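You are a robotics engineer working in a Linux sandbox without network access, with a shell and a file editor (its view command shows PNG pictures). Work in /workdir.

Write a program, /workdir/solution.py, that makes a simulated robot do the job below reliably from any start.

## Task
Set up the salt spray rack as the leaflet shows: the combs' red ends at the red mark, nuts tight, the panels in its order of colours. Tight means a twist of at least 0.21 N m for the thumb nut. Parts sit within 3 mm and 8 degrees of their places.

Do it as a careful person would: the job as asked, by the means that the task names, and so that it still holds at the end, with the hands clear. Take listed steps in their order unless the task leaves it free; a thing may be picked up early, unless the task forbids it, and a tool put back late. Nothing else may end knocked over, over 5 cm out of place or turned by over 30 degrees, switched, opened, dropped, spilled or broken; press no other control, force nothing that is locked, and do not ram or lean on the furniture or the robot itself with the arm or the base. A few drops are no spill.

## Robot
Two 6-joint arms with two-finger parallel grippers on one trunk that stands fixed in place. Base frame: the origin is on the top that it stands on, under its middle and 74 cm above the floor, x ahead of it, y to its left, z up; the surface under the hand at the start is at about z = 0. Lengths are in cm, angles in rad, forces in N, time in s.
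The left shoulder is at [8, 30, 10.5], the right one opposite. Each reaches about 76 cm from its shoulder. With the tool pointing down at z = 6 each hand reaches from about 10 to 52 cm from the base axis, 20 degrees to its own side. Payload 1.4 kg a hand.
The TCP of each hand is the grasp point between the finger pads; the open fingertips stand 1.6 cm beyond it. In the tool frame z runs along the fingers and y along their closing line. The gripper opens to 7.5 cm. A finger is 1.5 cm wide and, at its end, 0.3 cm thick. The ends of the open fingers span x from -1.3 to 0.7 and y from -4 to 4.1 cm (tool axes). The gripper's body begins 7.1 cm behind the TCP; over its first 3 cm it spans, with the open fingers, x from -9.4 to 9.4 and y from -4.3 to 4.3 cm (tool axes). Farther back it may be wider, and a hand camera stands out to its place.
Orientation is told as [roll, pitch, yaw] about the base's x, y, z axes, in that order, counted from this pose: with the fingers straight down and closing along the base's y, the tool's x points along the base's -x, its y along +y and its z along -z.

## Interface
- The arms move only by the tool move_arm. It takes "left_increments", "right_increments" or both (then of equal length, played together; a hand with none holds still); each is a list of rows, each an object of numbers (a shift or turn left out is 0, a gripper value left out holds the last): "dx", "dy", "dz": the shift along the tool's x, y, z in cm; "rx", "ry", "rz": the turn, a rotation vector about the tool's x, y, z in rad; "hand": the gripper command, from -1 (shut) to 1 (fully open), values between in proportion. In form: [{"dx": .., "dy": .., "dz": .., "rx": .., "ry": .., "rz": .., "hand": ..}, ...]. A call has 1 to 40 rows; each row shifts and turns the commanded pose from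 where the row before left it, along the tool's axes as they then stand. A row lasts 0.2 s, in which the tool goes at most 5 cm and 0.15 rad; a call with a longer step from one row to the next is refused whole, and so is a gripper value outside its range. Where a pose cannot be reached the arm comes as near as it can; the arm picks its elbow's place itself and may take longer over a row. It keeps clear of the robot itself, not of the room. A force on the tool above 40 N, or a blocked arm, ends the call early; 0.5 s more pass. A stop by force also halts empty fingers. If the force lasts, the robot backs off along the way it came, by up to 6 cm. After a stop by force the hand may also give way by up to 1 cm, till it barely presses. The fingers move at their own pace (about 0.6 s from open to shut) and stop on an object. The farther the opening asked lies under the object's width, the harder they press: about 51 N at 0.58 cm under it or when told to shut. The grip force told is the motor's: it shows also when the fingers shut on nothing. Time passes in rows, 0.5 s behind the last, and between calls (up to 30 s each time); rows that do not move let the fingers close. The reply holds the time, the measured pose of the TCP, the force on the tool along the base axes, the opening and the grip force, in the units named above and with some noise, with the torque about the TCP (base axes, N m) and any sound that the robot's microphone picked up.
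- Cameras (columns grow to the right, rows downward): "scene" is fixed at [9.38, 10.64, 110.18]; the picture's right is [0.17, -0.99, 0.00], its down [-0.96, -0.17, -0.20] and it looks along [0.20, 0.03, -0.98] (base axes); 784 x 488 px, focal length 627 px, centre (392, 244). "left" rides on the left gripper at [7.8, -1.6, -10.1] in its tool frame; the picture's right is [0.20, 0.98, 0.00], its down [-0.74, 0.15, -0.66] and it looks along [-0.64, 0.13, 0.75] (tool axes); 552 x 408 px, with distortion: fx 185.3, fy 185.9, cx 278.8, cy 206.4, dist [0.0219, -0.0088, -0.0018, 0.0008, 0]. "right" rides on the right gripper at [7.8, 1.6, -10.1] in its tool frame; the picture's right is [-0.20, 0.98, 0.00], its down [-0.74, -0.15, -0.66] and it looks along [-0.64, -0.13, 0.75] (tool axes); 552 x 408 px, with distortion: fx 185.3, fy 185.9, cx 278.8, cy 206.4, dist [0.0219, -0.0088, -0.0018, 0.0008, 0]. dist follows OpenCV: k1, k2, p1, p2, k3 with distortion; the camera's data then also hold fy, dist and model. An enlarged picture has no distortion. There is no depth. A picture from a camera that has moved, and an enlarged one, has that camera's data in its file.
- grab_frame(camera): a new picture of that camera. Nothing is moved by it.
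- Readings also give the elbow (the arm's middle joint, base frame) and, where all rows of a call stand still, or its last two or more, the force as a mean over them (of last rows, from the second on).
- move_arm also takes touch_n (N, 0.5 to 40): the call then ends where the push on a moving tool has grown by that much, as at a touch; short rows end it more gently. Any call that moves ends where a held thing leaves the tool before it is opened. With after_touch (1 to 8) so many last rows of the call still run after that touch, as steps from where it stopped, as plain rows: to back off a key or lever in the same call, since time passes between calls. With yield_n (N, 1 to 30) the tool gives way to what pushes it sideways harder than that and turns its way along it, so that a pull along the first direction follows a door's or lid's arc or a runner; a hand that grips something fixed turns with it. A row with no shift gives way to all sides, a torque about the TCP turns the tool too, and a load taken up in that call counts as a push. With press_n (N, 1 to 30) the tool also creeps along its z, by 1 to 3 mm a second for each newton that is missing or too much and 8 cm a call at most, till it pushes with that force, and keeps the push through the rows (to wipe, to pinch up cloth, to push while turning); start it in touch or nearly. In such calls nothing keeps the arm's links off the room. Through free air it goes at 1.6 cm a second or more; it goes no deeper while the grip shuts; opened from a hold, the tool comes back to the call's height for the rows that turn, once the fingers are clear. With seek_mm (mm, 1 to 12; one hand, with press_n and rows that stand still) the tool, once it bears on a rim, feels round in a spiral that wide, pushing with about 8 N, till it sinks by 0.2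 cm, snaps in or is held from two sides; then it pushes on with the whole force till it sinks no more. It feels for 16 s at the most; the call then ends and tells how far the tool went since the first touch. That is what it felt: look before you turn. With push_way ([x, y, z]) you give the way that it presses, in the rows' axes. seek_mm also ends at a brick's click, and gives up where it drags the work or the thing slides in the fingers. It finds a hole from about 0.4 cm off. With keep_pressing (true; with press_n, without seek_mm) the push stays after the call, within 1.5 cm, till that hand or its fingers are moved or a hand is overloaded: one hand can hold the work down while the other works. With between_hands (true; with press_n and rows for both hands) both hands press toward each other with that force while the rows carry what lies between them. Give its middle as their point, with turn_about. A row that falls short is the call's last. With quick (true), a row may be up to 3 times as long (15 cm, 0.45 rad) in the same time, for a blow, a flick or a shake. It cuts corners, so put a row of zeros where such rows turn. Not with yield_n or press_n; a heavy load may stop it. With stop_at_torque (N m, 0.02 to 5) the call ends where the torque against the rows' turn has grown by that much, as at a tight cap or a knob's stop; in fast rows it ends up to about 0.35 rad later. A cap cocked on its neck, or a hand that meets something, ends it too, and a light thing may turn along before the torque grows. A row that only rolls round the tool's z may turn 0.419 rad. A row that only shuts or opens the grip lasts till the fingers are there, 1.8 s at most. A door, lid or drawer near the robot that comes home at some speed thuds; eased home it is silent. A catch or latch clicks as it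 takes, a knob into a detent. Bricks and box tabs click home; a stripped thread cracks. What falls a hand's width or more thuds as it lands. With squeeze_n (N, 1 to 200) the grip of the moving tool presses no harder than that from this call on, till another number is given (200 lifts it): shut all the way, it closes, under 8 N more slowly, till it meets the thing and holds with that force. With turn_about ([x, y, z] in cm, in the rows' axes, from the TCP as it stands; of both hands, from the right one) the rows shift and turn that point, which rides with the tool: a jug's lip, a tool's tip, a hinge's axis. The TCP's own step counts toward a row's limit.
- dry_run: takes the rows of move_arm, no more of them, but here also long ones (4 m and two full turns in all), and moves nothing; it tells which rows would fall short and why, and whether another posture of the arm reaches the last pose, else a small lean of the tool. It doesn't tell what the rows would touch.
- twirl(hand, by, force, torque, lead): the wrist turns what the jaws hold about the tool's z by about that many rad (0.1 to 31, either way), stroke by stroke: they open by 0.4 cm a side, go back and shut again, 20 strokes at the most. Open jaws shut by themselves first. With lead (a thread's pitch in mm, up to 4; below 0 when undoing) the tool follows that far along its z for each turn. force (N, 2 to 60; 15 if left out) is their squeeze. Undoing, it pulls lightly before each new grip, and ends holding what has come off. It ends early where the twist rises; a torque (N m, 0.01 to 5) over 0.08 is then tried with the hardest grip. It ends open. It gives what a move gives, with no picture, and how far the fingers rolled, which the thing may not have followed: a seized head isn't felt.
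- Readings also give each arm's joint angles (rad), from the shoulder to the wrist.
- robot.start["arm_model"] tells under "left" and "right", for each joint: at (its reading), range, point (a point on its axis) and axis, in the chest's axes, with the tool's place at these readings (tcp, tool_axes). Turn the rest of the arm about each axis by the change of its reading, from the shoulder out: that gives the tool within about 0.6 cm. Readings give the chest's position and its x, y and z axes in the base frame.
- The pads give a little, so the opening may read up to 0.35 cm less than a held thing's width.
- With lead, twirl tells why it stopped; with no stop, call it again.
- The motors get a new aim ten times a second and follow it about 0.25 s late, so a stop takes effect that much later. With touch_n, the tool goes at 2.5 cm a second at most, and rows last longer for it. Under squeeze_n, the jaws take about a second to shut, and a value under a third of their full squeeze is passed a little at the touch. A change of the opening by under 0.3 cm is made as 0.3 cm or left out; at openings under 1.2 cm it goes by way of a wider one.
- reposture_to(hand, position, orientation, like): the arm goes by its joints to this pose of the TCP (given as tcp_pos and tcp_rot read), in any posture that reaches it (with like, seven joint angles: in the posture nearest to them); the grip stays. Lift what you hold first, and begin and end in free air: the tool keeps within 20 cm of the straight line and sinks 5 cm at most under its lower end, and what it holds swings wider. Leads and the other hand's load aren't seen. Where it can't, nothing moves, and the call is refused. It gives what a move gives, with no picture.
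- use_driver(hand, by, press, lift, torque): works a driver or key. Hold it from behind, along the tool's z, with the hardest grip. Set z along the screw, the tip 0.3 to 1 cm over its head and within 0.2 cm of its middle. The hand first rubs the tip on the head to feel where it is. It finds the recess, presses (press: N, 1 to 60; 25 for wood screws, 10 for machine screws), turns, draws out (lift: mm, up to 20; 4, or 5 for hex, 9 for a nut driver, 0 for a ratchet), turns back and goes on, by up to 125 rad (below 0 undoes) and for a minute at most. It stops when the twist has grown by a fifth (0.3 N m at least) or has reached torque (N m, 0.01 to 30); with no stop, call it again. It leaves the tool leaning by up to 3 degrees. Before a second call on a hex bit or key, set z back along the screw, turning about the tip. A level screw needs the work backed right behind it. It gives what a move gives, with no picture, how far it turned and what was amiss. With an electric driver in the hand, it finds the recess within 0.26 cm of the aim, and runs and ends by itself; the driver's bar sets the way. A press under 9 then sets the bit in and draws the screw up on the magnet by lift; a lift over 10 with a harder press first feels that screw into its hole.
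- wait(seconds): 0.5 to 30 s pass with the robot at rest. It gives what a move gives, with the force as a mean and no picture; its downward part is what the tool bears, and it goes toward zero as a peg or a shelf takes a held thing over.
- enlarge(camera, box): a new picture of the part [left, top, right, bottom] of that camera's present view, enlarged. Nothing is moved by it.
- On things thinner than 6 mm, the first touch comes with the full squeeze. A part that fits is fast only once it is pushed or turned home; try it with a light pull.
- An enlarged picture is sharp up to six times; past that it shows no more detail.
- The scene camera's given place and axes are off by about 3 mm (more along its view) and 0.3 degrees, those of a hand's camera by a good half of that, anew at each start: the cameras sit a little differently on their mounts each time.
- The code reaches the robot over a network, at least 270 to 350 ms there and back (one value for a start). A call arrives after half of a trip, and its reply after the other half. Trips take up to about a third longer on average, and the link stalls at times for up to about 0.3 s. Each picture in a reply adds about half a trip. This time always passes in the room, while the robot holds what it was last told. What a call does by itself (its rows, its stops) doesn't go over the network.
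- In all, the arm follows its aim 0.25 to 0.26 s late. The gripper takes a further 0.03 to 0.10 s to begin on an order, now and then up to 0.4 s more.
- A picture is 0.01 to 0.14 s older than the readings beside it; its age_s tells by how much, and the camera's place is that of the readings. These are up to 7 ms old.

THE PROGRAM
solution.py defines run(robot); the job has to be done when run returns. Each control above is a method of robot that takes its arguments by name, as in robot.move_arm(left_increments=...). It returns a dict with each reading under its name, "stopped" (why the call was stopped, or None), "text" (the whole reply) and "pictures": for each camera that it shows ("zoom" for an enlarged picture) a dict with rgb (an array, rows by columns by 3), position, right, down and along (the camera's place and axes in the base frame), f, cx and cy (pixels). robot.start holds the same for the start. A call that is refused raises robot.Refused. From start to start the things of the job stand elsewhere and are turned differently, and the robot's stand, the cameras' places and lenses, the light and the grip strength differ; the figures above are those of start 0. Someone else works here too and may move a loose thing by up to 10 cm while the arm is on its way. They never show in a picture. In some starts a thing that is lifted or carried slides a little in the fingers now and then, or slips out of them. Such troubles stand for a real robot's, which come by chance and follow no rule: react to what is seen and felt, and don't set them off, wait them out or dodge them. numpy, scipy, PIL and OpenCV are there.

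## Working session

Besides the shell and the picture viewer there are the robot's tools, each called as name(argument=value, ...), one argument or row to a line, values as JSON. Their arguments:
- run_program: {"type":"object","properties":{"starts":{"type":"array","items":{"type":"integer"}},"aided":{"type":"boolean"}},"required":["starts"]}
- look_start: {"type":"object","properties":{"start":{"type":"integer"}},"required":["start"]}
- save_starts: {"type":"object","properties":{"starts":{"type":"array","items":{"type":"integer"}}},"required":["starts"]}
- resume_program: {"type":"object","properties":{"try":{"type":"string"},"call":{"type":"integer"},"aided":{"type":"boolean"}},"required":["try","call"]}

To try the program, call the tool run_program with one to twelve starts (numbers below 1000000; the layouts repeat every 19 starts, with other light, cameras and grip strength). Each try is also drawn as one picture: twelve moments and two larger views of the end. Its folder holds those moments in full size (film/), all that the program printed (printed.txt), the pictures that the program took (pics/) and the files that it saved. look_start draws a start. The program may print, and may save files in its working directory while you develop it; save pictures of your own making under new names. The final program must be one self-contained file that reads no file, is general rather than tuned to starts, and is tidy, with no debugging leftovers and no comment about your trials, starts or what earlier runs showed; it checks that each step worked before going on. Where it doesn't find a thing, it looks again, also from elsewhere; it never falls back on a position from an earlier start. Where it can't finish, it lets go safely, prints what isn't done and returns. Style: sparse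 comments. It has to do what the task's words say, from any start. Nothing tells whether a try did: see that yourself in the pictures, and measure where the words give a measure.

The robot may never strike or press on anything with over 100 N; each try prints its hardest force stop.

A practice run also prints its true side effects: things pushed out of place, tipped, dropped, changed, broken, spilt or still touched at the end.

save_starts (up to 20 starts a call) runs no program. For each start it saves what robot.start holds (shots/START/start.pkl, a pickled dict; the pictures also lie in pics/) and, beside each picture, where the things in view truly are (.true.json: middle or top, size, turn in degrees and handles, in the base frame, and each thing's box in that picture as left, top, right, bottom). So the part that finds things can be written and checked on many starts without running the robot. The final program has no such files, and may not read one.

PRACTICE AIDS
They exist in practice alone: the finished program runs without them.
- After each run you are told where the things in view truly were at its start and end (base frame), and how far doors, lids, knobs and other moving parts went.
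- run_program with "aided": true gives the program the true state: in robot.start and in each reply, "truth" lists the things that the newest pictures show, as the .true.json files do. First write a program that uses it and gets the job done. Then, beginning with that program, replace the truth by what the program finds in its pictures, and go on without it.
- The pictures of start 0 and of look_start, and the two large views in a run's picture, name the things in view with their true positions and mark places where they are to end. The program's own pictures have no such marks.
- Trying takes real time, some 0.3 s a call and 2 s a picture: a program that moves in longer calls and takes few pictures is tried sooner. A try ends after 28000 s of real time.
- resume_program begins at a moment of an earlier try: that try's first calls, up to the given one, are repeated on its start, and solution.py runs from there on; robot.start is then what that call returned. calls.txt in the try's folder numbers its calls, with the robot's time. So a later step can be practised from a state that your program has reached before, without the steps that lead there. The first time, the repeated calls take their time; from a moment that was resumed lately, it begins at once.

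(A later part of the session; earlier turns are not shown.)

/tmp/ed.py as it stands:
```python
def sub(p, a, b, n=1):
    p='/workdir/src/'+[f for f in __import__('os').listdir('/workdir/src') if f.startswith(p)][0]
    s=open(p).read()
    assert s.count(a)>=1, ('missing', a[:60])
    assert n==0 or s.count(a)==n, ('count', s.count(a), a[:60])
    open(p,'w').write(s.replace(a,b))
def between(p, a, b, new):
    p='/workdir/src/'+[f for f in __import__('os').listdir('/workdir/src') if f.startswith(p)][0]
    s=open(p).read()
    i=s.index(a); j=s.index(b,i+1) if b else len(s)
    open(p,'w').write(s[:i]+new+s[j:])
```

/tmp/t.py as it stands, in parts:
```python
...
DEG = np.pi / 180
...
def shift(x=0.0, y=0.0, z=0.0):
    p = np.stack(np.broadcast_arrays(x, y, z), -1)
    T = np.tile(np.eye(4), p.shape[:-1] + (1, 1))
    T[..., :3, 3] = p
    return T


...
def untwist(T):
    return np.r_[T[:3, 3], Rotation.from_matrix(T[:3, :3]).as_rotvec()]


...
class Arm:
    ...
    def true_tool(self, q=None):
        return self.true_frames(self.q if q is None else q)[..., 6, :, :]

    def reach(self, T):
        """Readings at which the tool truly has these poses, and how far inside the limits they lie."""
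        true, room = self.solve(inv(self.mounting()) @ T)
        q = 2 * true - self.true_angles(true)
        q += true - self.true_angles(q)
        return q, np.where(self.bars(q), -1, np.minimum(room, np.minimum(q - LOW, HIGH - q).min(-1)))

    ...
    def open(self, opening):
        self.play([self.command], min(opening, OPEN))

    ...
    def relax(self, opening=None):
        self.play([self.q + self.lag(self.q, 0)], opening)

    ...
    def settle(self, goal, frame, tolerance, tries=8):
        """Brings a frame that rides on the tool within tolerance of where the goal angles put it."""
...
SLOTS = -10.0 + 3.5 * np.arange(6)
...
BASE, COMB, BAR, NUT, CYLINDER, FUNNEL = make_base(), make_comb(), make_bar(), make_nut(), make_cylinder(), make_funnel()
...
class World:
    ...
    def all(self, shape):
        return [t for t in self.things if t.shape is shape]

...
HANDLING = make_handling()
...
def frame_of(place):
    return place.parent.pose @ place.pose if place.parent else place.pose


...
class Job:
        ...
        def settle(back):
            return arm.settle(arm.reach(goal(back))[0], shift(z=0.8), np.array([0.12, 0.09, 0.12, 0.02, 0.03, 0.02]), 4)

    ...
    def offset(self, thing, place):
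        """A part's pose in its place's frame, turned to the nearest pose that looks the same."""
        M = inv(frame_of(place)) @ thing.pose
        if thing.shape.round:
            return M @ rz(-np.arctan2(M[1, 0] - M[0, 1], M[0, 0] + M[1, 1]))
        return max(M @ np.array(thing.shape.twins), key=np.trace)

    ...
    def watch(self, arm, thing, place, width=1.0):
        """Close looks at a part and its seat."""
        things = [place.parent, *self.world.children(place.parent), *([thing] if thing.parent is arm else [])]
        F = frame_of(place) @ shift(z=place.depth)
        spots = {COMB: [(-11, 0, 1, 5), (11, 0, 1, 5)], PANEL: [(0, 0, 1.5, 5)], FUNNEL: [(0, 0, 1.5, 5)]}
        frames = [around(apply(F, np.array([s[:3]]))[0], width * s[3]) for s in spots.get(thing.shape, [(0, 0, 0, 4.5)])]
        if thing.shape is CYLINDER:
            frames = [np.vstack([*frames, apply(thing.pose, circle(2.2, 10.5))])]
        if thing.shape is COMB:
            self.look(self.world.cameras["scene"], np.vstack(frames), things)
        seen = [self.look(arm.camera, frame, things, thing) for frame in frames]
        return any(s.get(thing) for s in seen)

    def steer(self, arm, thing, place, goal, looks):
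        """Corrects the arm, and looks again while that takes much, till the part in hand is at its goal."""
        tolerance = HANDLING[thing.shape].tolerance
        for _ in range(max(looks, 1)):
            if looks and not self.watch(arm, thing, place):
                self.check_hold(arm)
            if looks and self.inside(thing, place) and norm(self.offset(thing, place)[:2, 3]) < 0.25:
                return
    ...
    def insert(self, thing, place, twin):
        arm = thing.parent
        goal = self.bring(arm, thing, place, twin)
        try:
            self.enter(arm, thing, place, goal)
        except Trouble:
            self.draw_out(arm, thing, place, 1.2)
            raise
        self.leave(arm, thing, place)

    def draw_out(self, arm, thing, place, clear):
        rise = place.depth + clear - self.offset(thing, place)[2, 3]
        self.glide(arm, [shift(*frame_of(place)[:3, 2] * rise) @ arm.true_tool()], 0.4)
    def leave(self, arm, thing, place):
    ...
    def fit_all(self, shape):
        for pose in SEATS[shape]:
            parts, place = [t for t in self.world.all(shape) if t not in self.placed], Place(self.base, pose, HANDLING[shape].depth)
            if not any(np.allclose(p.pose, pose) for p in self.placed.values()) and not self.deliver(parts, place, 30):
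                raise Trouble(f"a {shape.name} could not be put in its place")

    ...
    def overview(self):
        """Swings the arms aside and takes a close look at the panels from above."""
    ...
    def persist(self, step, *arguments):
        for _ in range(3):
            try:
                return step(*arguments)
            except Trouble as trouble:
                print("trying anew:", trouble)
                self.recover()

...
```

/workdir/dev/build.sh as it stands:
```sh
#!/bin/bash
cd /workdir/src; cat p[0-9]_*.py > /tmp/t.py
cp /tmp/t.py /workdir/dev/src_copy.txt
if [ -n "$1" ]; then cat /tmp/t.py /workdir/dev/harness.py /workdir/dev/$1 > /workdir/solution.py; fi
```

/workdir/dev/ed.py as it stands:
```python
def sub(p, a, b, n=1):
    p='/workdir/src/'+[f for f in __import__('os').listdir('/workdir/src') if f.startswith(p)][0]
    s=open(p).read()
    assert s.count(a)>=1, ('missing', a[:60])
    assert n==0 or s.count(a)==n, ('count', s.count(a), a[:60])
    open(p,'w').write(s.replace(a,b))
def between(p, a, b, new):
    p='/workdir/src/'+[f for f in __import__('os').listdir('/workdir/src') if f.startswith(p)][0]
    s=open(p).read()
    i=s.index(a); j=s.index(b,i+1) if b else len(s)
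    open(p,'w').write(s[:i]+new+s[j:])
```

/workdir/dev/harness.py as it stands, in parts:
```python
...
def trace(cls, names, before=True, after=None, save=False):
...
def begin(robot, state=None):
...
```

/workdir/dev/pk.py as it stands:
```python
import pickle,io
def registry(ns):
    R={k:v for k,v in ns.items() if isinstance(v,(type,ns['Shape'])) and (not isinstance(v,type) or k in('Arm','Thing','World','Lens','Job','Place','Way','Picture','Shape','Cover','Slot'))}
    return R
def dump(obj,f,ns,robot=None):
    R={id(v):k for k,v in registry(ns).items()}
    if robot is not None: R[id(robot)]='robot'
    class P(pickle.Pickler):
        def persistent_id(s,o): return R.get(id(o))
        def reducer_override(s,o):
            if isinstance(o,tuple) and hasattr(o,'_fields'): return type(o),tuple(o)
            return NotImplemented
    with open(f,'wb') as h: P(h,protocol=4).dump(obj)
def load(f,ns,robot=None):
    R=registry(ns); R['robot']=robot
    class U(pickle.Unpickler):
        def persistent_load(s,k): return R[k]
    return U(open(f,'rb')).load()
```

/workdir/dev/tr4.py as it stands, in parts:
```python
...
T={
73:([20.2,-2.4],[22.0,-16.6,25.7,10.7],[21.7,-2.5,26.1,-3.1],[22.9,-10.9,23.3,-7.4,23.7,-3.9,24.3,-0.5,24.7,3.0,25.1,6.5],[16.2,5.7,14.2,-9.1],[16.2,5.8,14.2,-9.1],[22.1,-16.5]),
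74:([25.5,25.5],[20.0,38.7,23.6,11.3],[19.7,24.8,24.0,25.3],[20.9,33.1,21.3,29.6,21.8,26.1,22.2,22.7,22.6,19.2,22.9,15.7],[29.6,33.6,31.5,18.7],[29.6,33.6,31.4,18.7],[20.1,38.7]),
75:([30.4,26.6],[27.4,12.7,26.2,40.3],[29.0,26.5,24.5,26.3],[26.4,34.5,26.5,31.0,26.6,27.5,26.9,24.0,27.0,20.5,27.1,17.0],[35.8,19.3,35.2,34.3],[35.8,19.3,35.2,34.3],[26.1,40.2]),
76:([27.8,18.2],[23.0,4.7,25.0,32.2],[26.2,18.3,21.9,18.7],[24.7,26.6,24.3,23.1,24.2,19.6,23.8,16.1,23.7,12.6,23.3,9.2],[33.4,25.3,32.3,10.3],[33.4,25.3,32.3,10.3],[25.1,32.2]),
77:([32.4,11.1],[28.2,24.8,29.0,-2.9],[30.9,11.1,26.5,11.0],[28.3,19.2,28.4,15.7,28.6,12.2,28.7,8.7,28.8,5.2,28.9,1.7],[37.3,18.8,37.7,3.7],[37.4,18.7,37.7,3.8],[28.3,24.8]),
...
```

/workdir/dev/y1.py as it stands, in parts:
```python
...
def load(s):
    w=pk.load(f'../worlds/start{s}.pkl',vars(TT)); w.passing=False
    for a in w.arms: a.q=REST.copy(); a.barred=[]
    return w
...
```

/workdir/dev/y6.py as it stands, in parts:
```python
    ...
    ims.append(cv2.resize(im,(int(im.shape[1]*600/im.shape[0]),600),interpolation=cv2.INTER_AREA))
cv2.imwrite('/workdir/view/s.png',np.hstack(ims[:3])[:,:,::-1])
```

View /workdir/runs/051_start74/film.png

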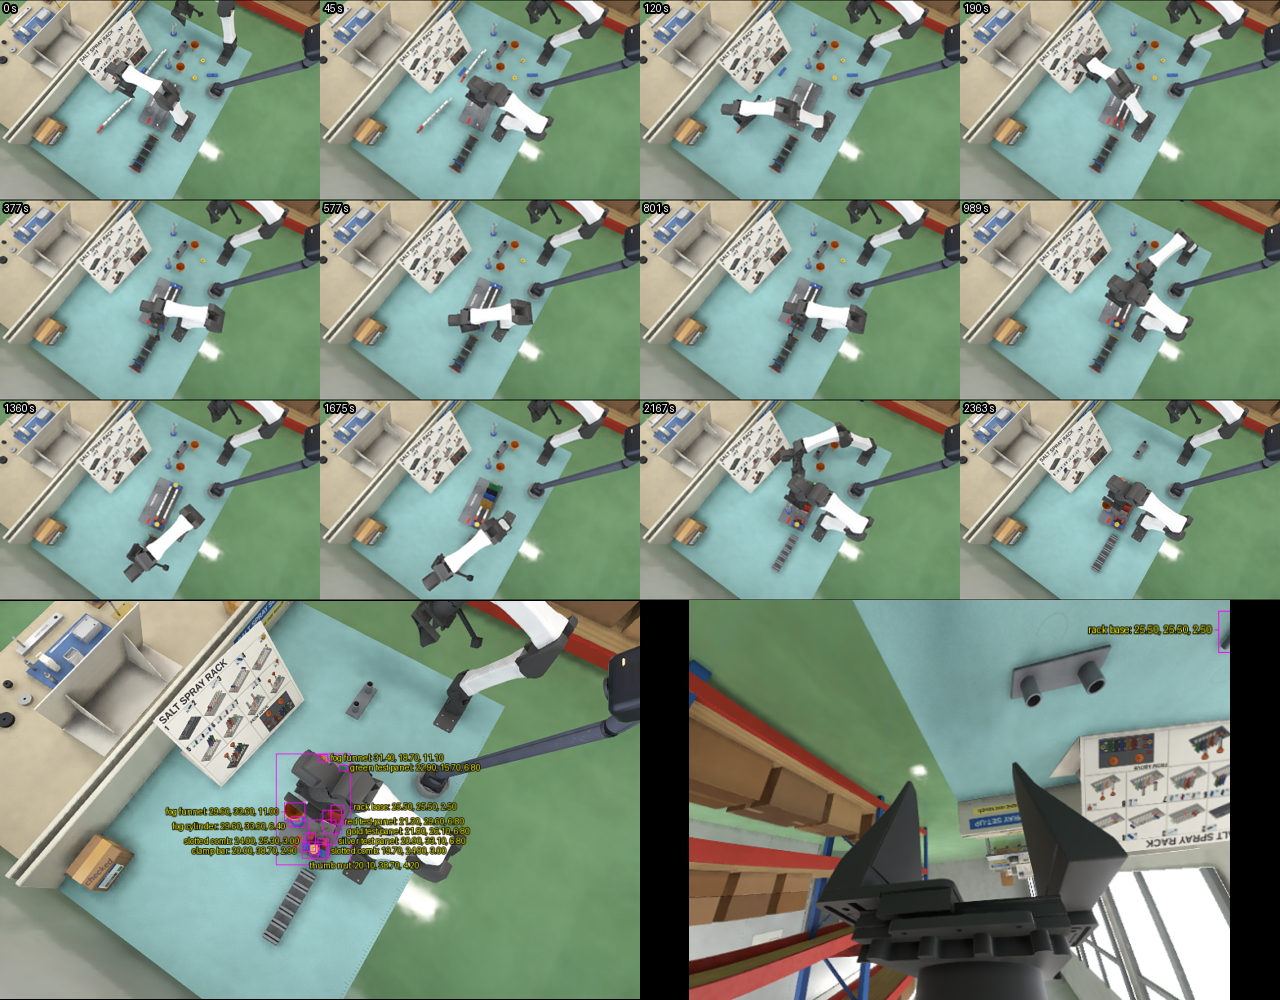

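```bash
cd /workdir/dev; export OMP_NUM_THREADS=1 OPENBLAS_NUM_THREADS=1; grep -n "def make_base" -A24 ../src/p2*; sed -n 1,70p ../src/p6*; cat > y31.py <<'E'
from tr4 import *
for s,t in T.items():
    o,b,c,p,cy,f,n=[np.reshape(v,(-1,2)) for v in t]
    ex=p[-1]-p[0]; ex=(b[1]-b[0])*np.sign((b[1]-b[0])@ex); ex/=np.linalg.norm(ex)
    o2=(o[0]*2+b.sum(0)+cy.sum(0)+0)/6
    print(s,'comb x',((c-o2)@ex).round(2),'panels',((p-o2)@ex-(-10+3.5*np.arange(6)+1.71)).mean().round(2))
E
python y31.py; python - <<'E'
import cv2,glob,json,numpy as np
ims=[]
for s in range(73,85):
    L=sorted(glob.glob(f'/workdir/runs/051_start{s}/pics/*.png'),key=lambda f:int(f.split('/')[-1].split('_')[0]))
    im=cv2.imread(L[-1]); im=cv2.resize(im,(470,int(470*im.shape[0]/im.shape[1])),interpolation=cv2.INTER_AREA); cv2.putText(im,str(s),(5,20),0,0.7,(0,255,255),2); ims.append(im)
H=max(i.shape[0] for i in ims); ims=[np.pad(i,((0,H-i.shape[0]),(0,0),(0,0))) for i in ims]
cv2.imwrite('/workdir/view/s.png',np.vstack([np.hstack(ims[i:i+3]) for i in range(0,12,3)]))
E
```

```text
79:def make_base():
80-    s = Shape("base")
81-    s.solid(np.vstack([box(-16.2, 16.2, -8.5, 8.5, 0.22, PLATE - 0.22), box(-15.98, 15.98, -8.28, 8.28, 0, PLATE)]),
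82-            SOLID, crease=-1)
83-    s.outline(rectangle(-15.3, -11.7, 1.5, 3.1, PLATE), RED)
84-    for y in GROOVES:
85-        s.outline(rectangle(-15.14, 15.14, y - 0.74, y + 0.74, PLATE + 0.5))
86-        s.solid(box(-15.35, 15.35, y - 0.955, y + 0.955, PLATE, PLATE + 0.5), PLAIN)
87-    for k in (-1, 1):
88-        for r, inside in ((2.28, DARKER), (2.63, LIGHTER)):
89-            s.outline(circle(r, PLATE + 0.53, (k * RING_X, RING_Y)), inside)
90-        s.solid(lathe([(2.6, PLATE), (2.6, PLATE + 0.25)], (k * RING_X, RING_Y), 12))
91-        s.solid(lathe([(0.39, PLATE), (0.39, STUD_TOP - 0.12), (0.29, STUD_TOP)], (k * STUD_X, STUD_Y), 16), WHITE,
92-                crease=-1, above=PLATE + 0.1)
93-    s.anchor, s.colour, s.pitch = np.array([-13.5, 2.3, PLATE]), RED, 4 * DEG
94-    s.spot(grid(np.linspace(-15, 15, 8), np.linspace(-7.5, 7.5, 4), [PLATE]), SOLID, 0.7)
95-    s.spot(grid((-14.5, -13.5, -12.5), [2.3], [PLATE]), RED, 0.3)
96-    s.spot(np.vstack([grid(np.linspace(-15, 15, 6), (-10, 10), [0.5]), grid((-17.7, 17.7), (-6, 0, 6), [0.5])]),
97-           SOLID, -0.6)
98-    return s
99-
100-
101-def make_comb():
102-    s = Shape("comb", 2)
103-    profile = [(-15, 0), (-15, 1), (-11.6, 1), (-11.6, 3.2)]


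# ---------------------------------------------------------------- grips

class Handling:
    """How a part is held and set in: its grips (tool poses in its frame), and how deep and exact its seat is."""

    def __init__(self, shape, squeeze, depth, tolerance, relays):
        self.shape, self.squeeze, self.depth = shape, squeeze, depth
        self.tolerance = np.array(tolerance) * np.repeat([1, DEG], 3)
        self.relays = np.array([shape.rests[i] for i in relays])
        self.twins = rz(np.arange(0, 360, 15) * DEG) if shape.round else np.array(shape.twins)
        self.rows = []

    def add(self, frame, width, pitches, beyond, cost=0.0, per_pitch=0.3, final=180, skews=(0,)):
        """Grips that close along the frame's y, with its origin so far beyond the TCP.

        Those pitched by more than final cannot set the part in; skewed fingers turn it as they shut."""
        hand = arm_balls(0, min(width + 1.0, OPEN))
        hand = hand[hand[:, 4] == 6]
        for pitch, flip in itertools.product(pitches, (0,) if self.shape.round else (0, np.pi)):
            G = ry(pitch * DEG) @ rz(flip) @ DOWN @ shift(z=-beyond)
            X = apply(frame @ G, hand[:, :3])
            if min(((X @ S[:, :3].T + S[:, 3]).max(1) - hand[:, 3]).min() for S in self.shape.solids) > 0.1:
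                self.rows += [(frame @ G, frame @ rz(skew * DEG) @ G, width, width + abs(skew) / 25,
                               cost + per_pitch * abs(pitch) / 30 + abs(skew) / 7, 0 if abs(pitch) <= final else np.inf)
                              for skew in skews]
        self.grips, self.approaches, self.widths, self.spans, self.costs, self.final = map(np.array, zip(*self.rows))


def make_handling():
    comb = Handling(COMB, 200, 0.5, (0.07, 0.05, 0.12, 1.5, 0.4, 0.15), [0])
    for x in (-9, -6, -3, -1.5, 0, 1.5, 3, 6, 9):
        comb.add(shift(x, 0, 2.05), 1.2, range(-40, 41, 10), 0.7, 0.04 * x * x, 0.5, final=180 if abs(x) < 7 else -1)
    for x, k in itertools.product((-7, -3, 3, 7), (-1, 1)):
        comb.add(shift(x, 0, 1.6) @ rx(k * np.pi / 2), 3.2, range(-30, 31, 15), 1.35, 2 + 0.04 * x * x, final=-1)
    bar = Handling(BAR, 200, 2.5, (0.07, 0.07, 0.15, 1.2, 1.2, 1.5), [0])
    for y, pitch, (beyond, cost) in itertools.product((-2.6, -1.5, -0.75, 0, 0.75, 1.5, 2.6), range(-40, 41, 10), ((1.37, 0), (1.6, 0.6))):
        bar.add(shift(y=y) @ rz(np.pi / 2), 2.0, [pitch], beyond + 0.55 * abs(np.tan(pitch * DEG)), cost + 0.3 * abs(y), 0.6,
                skews=(0,) if cost or abs(y) == 0.75 else (-25, 0, 25))
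    for y in (-2, 0, 2):
        bar.add(shift(y=y) @ ry(np.pi / 2) @ rz(np.pi / 2), 1.0, range(-45, 46, 15), 1.2, 2, final=-1)
    nut = Handling(NUT, 200, 0.8, (0.05, 0.05, 0.12, 1.0, 1.0, 4), [0, 1, 2])
    nut.add(shift(z=1.1), 2.8, range(-180, 180, 15), 1.1, 0, 0.5, final=0)
    nut.add(shift(z=0.8) @ rx(np.pi / 2), 1.6, (0,), 1.0, 2, final=-1)
    cylinder = Handling(CYLINDER, 25, 0.55, (0.06, 0.06, 0.12, 1.0, 1.0, 4), [0])
    for z, cost in ((8.4, 0), (7, 0.2), (5.5, 0.5), (3, 1)):
        cylinder.add(shift(z=z), 2.9, range(-130, 131, 10), 0.3, cost, 0.2)
    funnel = Handling(FUNNEL, 15, 4.4, (0.2, 0.2, 0.25, 1.2, 1.2, 4), [1, 2])
    funnel.add(shift(z=7.4), 5.8, range(-180, 180, 5), 0.5, 0, 0.2)
    funnel.add(shift(z=1.8), 0.8, [k * p for k in (-1, 1) for p in range(80, 181, 20)], 0.9, 1, 0, final=-1)
    panel = Handling(PANEL, 200, 2.55, (0.06, 0.1, 0.15, 0.8, 1.0, 0.7), [])
    for y, z, cost in ((0, 8.7, 0), (1.1, 8.7, 0.1), (2.2, 8.7, 0.3), (2.8, 7.8, 1), (2.2, 7, 0.6), (2.2, 5, 1), (2.2, 2.5, 2),
                       (0, 10, 9), (3.2, 9.6, 9), (3.5, 8, 9), (3.5, 6, 9)):
        for k in (-1, 1) if y else (1,):
            pitches = [p for p in range(-176, 180, 8) if np.sin(p * DEG) * -k * y / 3.5 + np.cos(p * DEG) * (z - 5) / 5 > 0.3]
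            panel.add(shift(0, k * y, z) @ rz(np.pi / 2), 0.2, pitches, 0.7, cost, 0.2)
    panel.add(shift(z=9), 7.0, range(-50, 51, 10), 0.7, 14, 0.2)
    for z in (7.5, 8.7):
        panel.add(shift(z=z), 7.0, [k * p for k in (-1, 1) for p in range(20, 81, 10)], 1.35, 16, 0)
    for z, k, tilt in itertools.product((1.4, 3.2, 5, 6.8, 8.6), (-90, 90), (-20, 0, 20)):
        panel.add(shift(z=z), 7.0, [k + tilt], 1.66 + 0.6 * abs(np.tan(tilt * DEG)), 14 + abs(tilt) / 10, 0, final=180 if z > 6 else -1)
    hidden = -apply(inv(panel.grips), grid([0], [0], (0, 5)))[..., 0]  # its foot and middle, behind the fingers
    panel.costs += 6 * ramp(hidden, np.array([3, 2.2]), np.array([6.5, 3.8])).max(1) * (panel.widths < 1)
    return {h.shape: h for h in (comb, bar, nut, cylinder, funnel, panel)}


HANDLING = make_handling()
BACK, LET_GO = 3.5, 0.6
Place = namedtuple("Place", "parent pose depth")
73 comb x [0.11 0.11] panels 0.26
74 comb x [-0.07 -0.01] panels 0.16
75 comb x [0.05 0.06] panels 0.24
76 comb x [-0.   -0.09] panels 0.13
77 comb x [-0.06 -0.08] panels 0.07
78 comb x [-0.    0.05] panels 0.26
79 comb x [0.01 0.01] panels 0.16
80 comb x [-0.11 -0.  ] panels 0.14
81 comb x [0.05 0.09] panels 0.26
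82 comb x [-0.05 -0.06] panels 0.14
83 comb x [0.12 0.04] panels 0.22
84 comb x [0.02 0.05] panels 0.2
```

View /workdir/view/s.png

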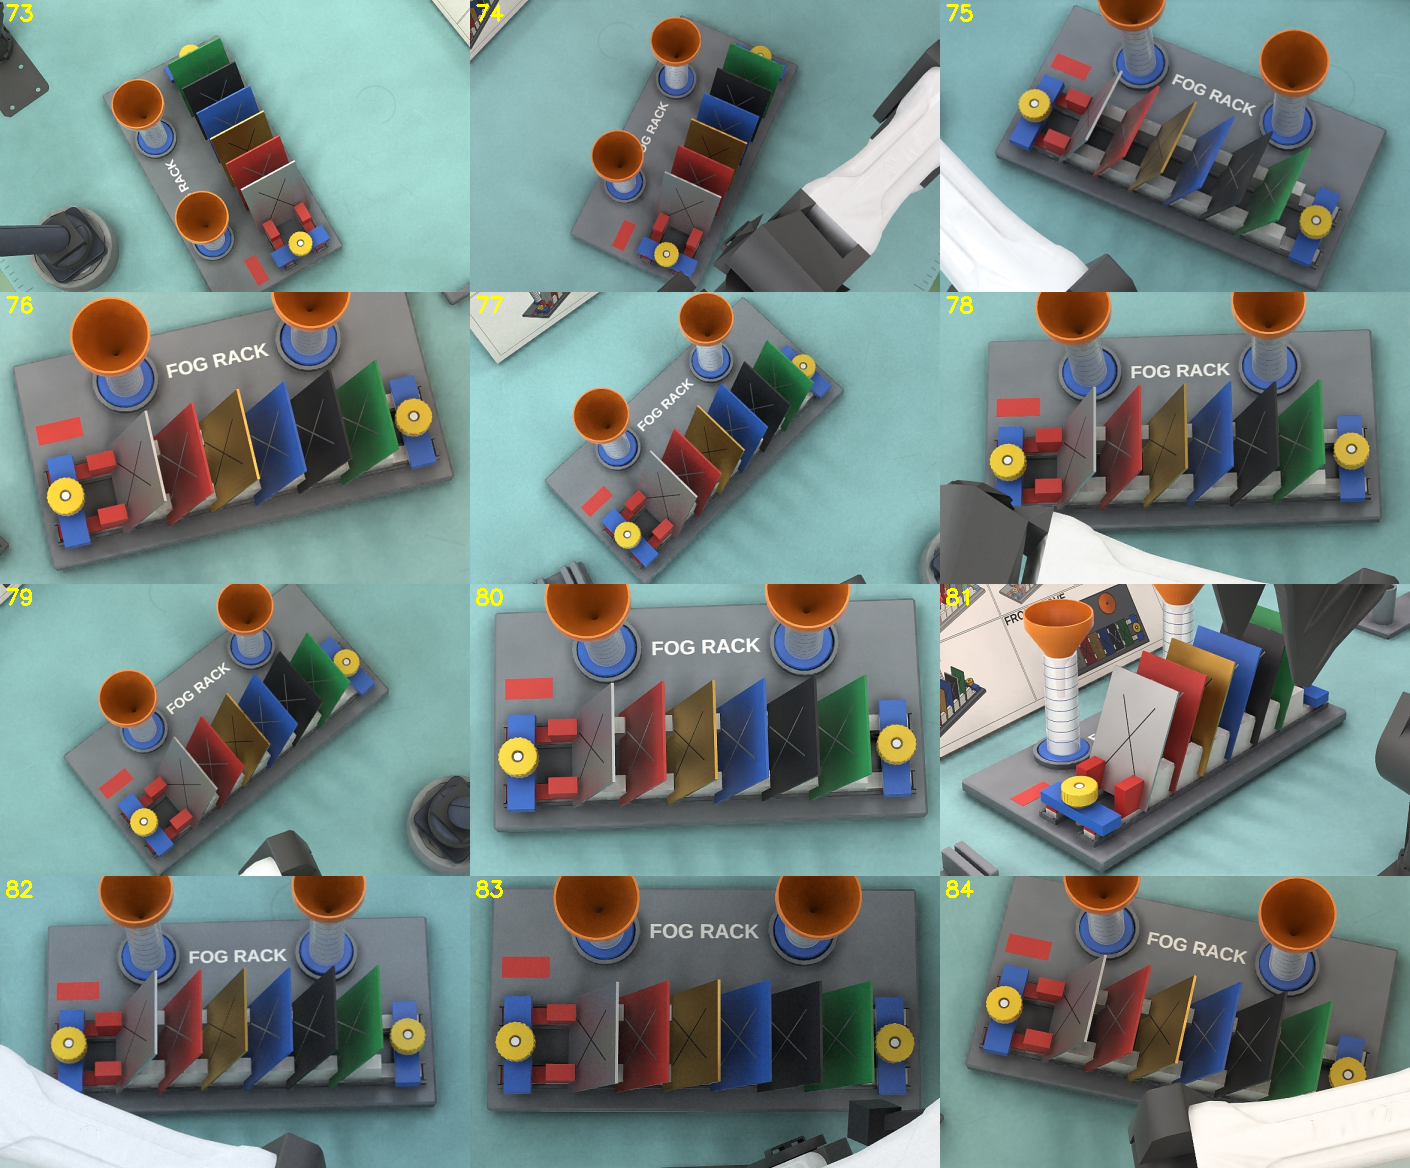

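```bash
cd /workdir/dev; export OMP_NUM_THREADS=1 OPENBLAS_NUM_THREADS=1; sed -n 110,250p ../src/p1_arm*; cat > y32.py <<'E'
from lk import *
from tr2 import T as TR
for s in TR:
    run=f'047_start{s}'
    ns=[int(l.split()[0]) for l in open(f'../runs/{run}/log.txt') if l.split()[2]=='deliver*' and 'bar' in l]
    fin=max(int(f.split('job')[-1][:-4]) for f in glob.glob(f'../runs/{run}/st/job*.pkl'))
    out=[]
    for n in (ns[0],fin):
        w=pk.load(f'../runs/{run}/st/job{n}.pkl',vars(TT)).world; out.append(np.array([t.local[0,3] for t in w.all(COMB)]))
    b,c,p=[np.reshape(v,(-1,2)) for v in TR[s]]; ex=p[-1]-p[0]; ex=(b[1]-b[0])*np.sign((b[1]-b[0])@ex); ex/=norm(ex)
    print(s,'est after combs',out[0],'at end',out[1],'true (vs bars)',((c-b.mean(0))@ex),'panels-0.18: %.2f'%(((p-b.mean(0))@ex-(SLOTS+1.71)).mean()-0.18))
E
python y32.py
```

```text
        weight = np.array([80.0] * 3 + [1100.0] * 3)
        J = self.jacobian(q) * weight[:, None]
        q = q + np.linalg.solve(J.T @ J + 1e6 * np.eye(6), J.T @ (untwist(inv(self.tool(q)) @ T) * weight))
        if self.q is not None:
            self.travel += np.abs(q - self.q)
        self.q = q

    def lag_terms(self, q, way):
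        load = self.loads(q)
        return np.stack([np.ones(6), way * np.ones(6), load, np.abs(load) * way], 1)

    def lag(self, q, way):
        """How far the command must lead each joint to move it that way (0: to leave it at rest)."""
        return (self.lag_terms(q, way) * self.lag_fit).sum(1)

    def learn_lag(self, way, moved):
        terms = self.lag_terms(self.q, way)
        for j in np.flatnonzero(moved):
            P = self.lag_cov[j] + np.diag([0.03, 0.03, 0, 0]) ** 2 * DEG ** 2
            gain = P @ terms[j] / (terms[j] @ P @ terms[j] + (0.18 * DEG) ** 2)
            miss = self.command[j] - self.q[j] - terms[j] @ self.lag_fit[j]
            self.lag_fit[j] += gain * np.clip(miss, -DEG, DEG)
            self.lag_cov[j] = P - np.outer(gain, terms[j] @ P)

    def play(self, commands, opening=None, **options):
        """Sends joint commands as rows; raises Stopped if the robot ends them early."""
        steps, last = [], self.command
        for goal in np.clip(commands, LOW - 0.04, HIGH + 0.04):
            for n in itertools.count(1):
                Q = np.linspace(last, goal, n + 1)
                T = self.tool(Q)
                D = np.array([untwist(d) for d in inv(T[:-1]) @ T[1:]])
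                if norm(D[:, :3], axis=1).max() < 4.5 and norm(D[:, 3:], axis=1).max() < 0.145:
                    break
            steps += zip(Q[1:], D)
            last = goal
        for i in range(0, len(steps), 40):
            Q, D = zip(*steps[i:i + 40])
            rows = [dict(zip(("dx", "dy", "dz", "rx", "ry", "rz"), map(float, d))) for d in D]
            if np.abs(Q - self.command).max() > 3 * DEG:
                self.rehearse(rows, Q)
            if opening is not None:
                rows[0]["hand"] = float(np.clip(2 * opening / OPEN - 1, -1, 1))
            reply = self.robot.move_arm(**{self.name + "_increments": rows}, **options)
            self.read(reply)
            self.command = Q[-1]
            if reply["stopped"]:
                self.command, self.synced = self.q.copy(), False
                raise Stopped(f"the {self.name} arm was stopped: {reply['stopped']}")

    def rehearse(self, rows, Q):
        text = self.robot.dry_run(**{self.name + "_increments": rows})["text"]
        if short := re.search(r"fall short: row (\d+)", text):
            self.synced = False
            if "would meet" in text:
                self.barred = self.barred[-7:] + [Q[min(int(short[1]), len(Q) - 1)]]
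            raise Barred(f"the {self.name} arm would fall short")

    def open(self, opening):
        self.play([self.command], min(opening, OPEN))

    def shut(self, squeeze):
        self.play([self.command], 0, squeeze_n=squeeze)

    def resync(self):
        """Where the commanded pose is in doubt, makes it known again by naming the present one."""
        if self.synced:
            return
        q = np.clip(self.q + self.lag(self.q, 0), LOW - 0.04, HIGH + 0.04)
        T = self.tool(q)
        turns = Rotation.from_matrix((T @ DOWN)[:3, :3]).as_euler("xyz")
        try:
            self.read(self.robot.reposture_to(hand=self.name, position=T[:3, 3].tolist(), orientation=turns.tolist(),
                                              like=self.angles))
            self.command, self.synced = q, True
        except self.robot.Refused:
            pass

    def follow(self, path, learn=True, **options):
        """Runs along joint waypoints, leading each joint by its friction and easing into the end."""
        path = list(np.vstack([self.q, path]))
        while np.abs(path[-1] - path[-2]).max() > 0.7 * DEG:
            path.insert(-1, 0.35 * path[-2] + 0.65 * path[-1])
        way, run, commands = np.zeros(6), np.zeros(6), []
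        for before, after in zip(path, path[1:]):
            step = after - before
            run = np.where(step * run < 0, step, run + step)
            new = np.clip(run / (0.25 * DEG), -1, 1)
            if np.abs(new - way).max() > 0.8:
                commands.append(before + self.lag(before, new))
            way = new
            commands.append(after + self.lag(after, way))
        self.play(commands, **options)
        if learn and np.abs(self.q - path[-1]).max() > 2.5 * DEG:
            self.synced = False
        elif learn:
            self.learn_lag(way, np.abs(run) > 1.2 * DEG)

    def relax(self, opening=None):
        self.play([self.q + self.lag(self.q, 0)], opening)

    def lowering(self, q, points, depth):
        """A turn of the shoulder alone that lowers some points of the tool; one joint cannot stray sideways."""
        levers = apply(inv(self.frames(q)[0]) @ self.tool(q), points)[:, 0] - LINKS[0][0]
        return np.eye(6)[1] * depth / max(levers.min(), 0.6 * levers.mean())

    def wiggle(self, angle):
        self.play(self.command + np.outer([1, 1, -1, -1, -1, 0], np.eye(6)[5] * angle))

    def nudge(self, change):
        """Moves joints by fractions of a degree with short pulses."""
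        q, way = self.q, np.sign(change) * (np.abs(change) > 0.03 * DEG)
        slot = ((way > 0).astype(int), np.arange(6))
        pulse = q + self.lag(q, way) + way * (self.boost[slot] + 1.4 * np.abs(change))
        self.play([pulse, pulse, q + change + self.lag(q, 0)])
        short = np.abs(way) * (change - (self.q - q)) * way
        self.boost[slot] = np.clip(self.boost[slot] + 0.9 * np.clip(short, -0.4 * DEG, 0.3 * DEG), -0.6 * DEG, 0.9 * DEG)

    def settle(self, goal, frame, tolerance, tries=8):
        """Brings a frame that rides on the tool within tolerance of where the goal angles put it."""
        if np.abs(goal - self.q).max() > 0.4:
            raise Trouble(f"the {self.name} arm is far from its goal")
        target = self.tool(goal) @ frame
        for attempt in range(tries + 1):
            self.resync()
            error = untwist(inv(self.tool(self.q) @ frame) @ target) / tolerance
            if np.abs(error).max() < 1 or attempt == tries:
                return np.abs(error).max()
            J = adjoint(inv(frame)) @ self.jacobian(self.q) / tolerance[:, None]
            for joints in ([3, 4, 5], [0, 3, 4, 5], [0, 1, 3, 4, 5], [0, 2, 3, 4, 5], [0, 1, 2, 3, 4, 5]):
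                change = np.zeros(6)
                A = J[:, joints]
                change[joints] = np.linalg.solve(A.T @ A + np.eye(len(joints)) * (0.3 / DEG) ** 2, A.T @ error)
                if np.abs(error - J @ change).max() < 0.65:
                    break
            if np.abs(self.q + change - goal).max() > 4 * DEG:
                change = np.clip(goal, LOW, HIGH) - self.q
            if np.abs(change).max() > 1.0 * DEG:
                self.follow([self.q + change])
            else:
                self.nudge(change)
40 est after combs [0.08 0.02] at end [0.06 0.  ] true (vs bars) [ 0. -0.] panels-0.18: -0.04
42 est after combs [ 0.05 -0.07] at end [ 0.08 -0.02] true (vs bars) [-0.  0.] panels-0.18: -0.04
43 est after combs [ 0.07 -0.05] at end [0.09 0.  ] true (vs bars) [-0.03 -0.07] panels-0.18: 0.01
45 est after combs [0.09 0.06] at end [0.05 0.06] true (vs bars) [-0.03  0.03] panels-0.18: 0.01
47 est after combs [0.07 0.07] at end [0.1  0.07] true (vs bars) [0.  0.1] panels-0.18: 0.01
49 est after combs [-0.06  0.04] at end [-0.03  0.04] true (vs bars) [-0.04  0.06] panels-0.18: 0.32
52 est after combs [-0.01  0.02] at end [0.03 0.04] true (vs bars) [0.05 0.05] panels-0.18: 0.01
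53 est after combs [ 0.05 -0.06] at end [ 0.04 -0.  ] true (vs bars) [0.14 0.06] panels-0.18: 0.06
54 est after combs [-0.14 -0.07] at end [ 0.01 -0.  ] true (vs bars) [0.04 0.05] panels-0.18: 0.02
60 est after combs [ 0.02 -0.03] at end [-0.02 -0.02] true (vs bars) [-0.06 -0.06] panels-0.18: -0.08
63 est after combs [-0.05  0.02] at end [-0.01  0.  ] true (vs bars) [-0.06 -0.04] panels-0.18: -0.04
```

```bash
cd /workdir/dev; export OMP_NUM_THREADS=1 OPENBLAS_NUM_THREADS=1; python - <<'E'
from ed import *
sub('p7','''            raise
        self.leave(arm, thing, place)

''','''            raise
        if thing.shape is COMB:
            self.take_up_play(arm, thing, place)
        self.leave(arm, thing, place)

    def take_up_play(self, arm, comb, groove):
        """Slides a comb toward the red end of its groove, since the panels lean the other way in their slots."""
        way = frame_of(groove)[:3, :3] @ [min(-0.11 - self.offset(comb, groove)[0, 3], 0), 0, 0.03]
        arm.relax()
        arm.settle(arm.reach(shift(*way) @ arm.true_tool())[0], comb.local, HANDLING[COMB].tolerance * [0.5, 2, 1, 1, 1, 2], 4)

''')
E
cat > e32.py <<'E'
def _tp(n, j, a, r):
    d = untwist(j.offset(a[1], a[2])); print('after slide', d[:3], d[3:] / DEG)
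trace(Job, 'take_up_play', True, _tp)
_f = Job.take_up_play
def _g(j, arm, comb, place):
    print('before slide', j.offset(comb, place)[:3, 3]); _f(j, arm, comb, place)
Job.take_up_play = _g
def run(robot):
    job = begin(robot)
    job.persist(job.survey); job.persist(job.colour_order)
    try: job.fit_all(COMB)
    except Trouble as e: print('giving up', e)
    job.persist(job.stand_down)
    job.overview()
    print('end', [t.local[:3, 3] for t in job.world.all(COMB)])
E
./build.sh e32.py
```

```text
(no output)
```

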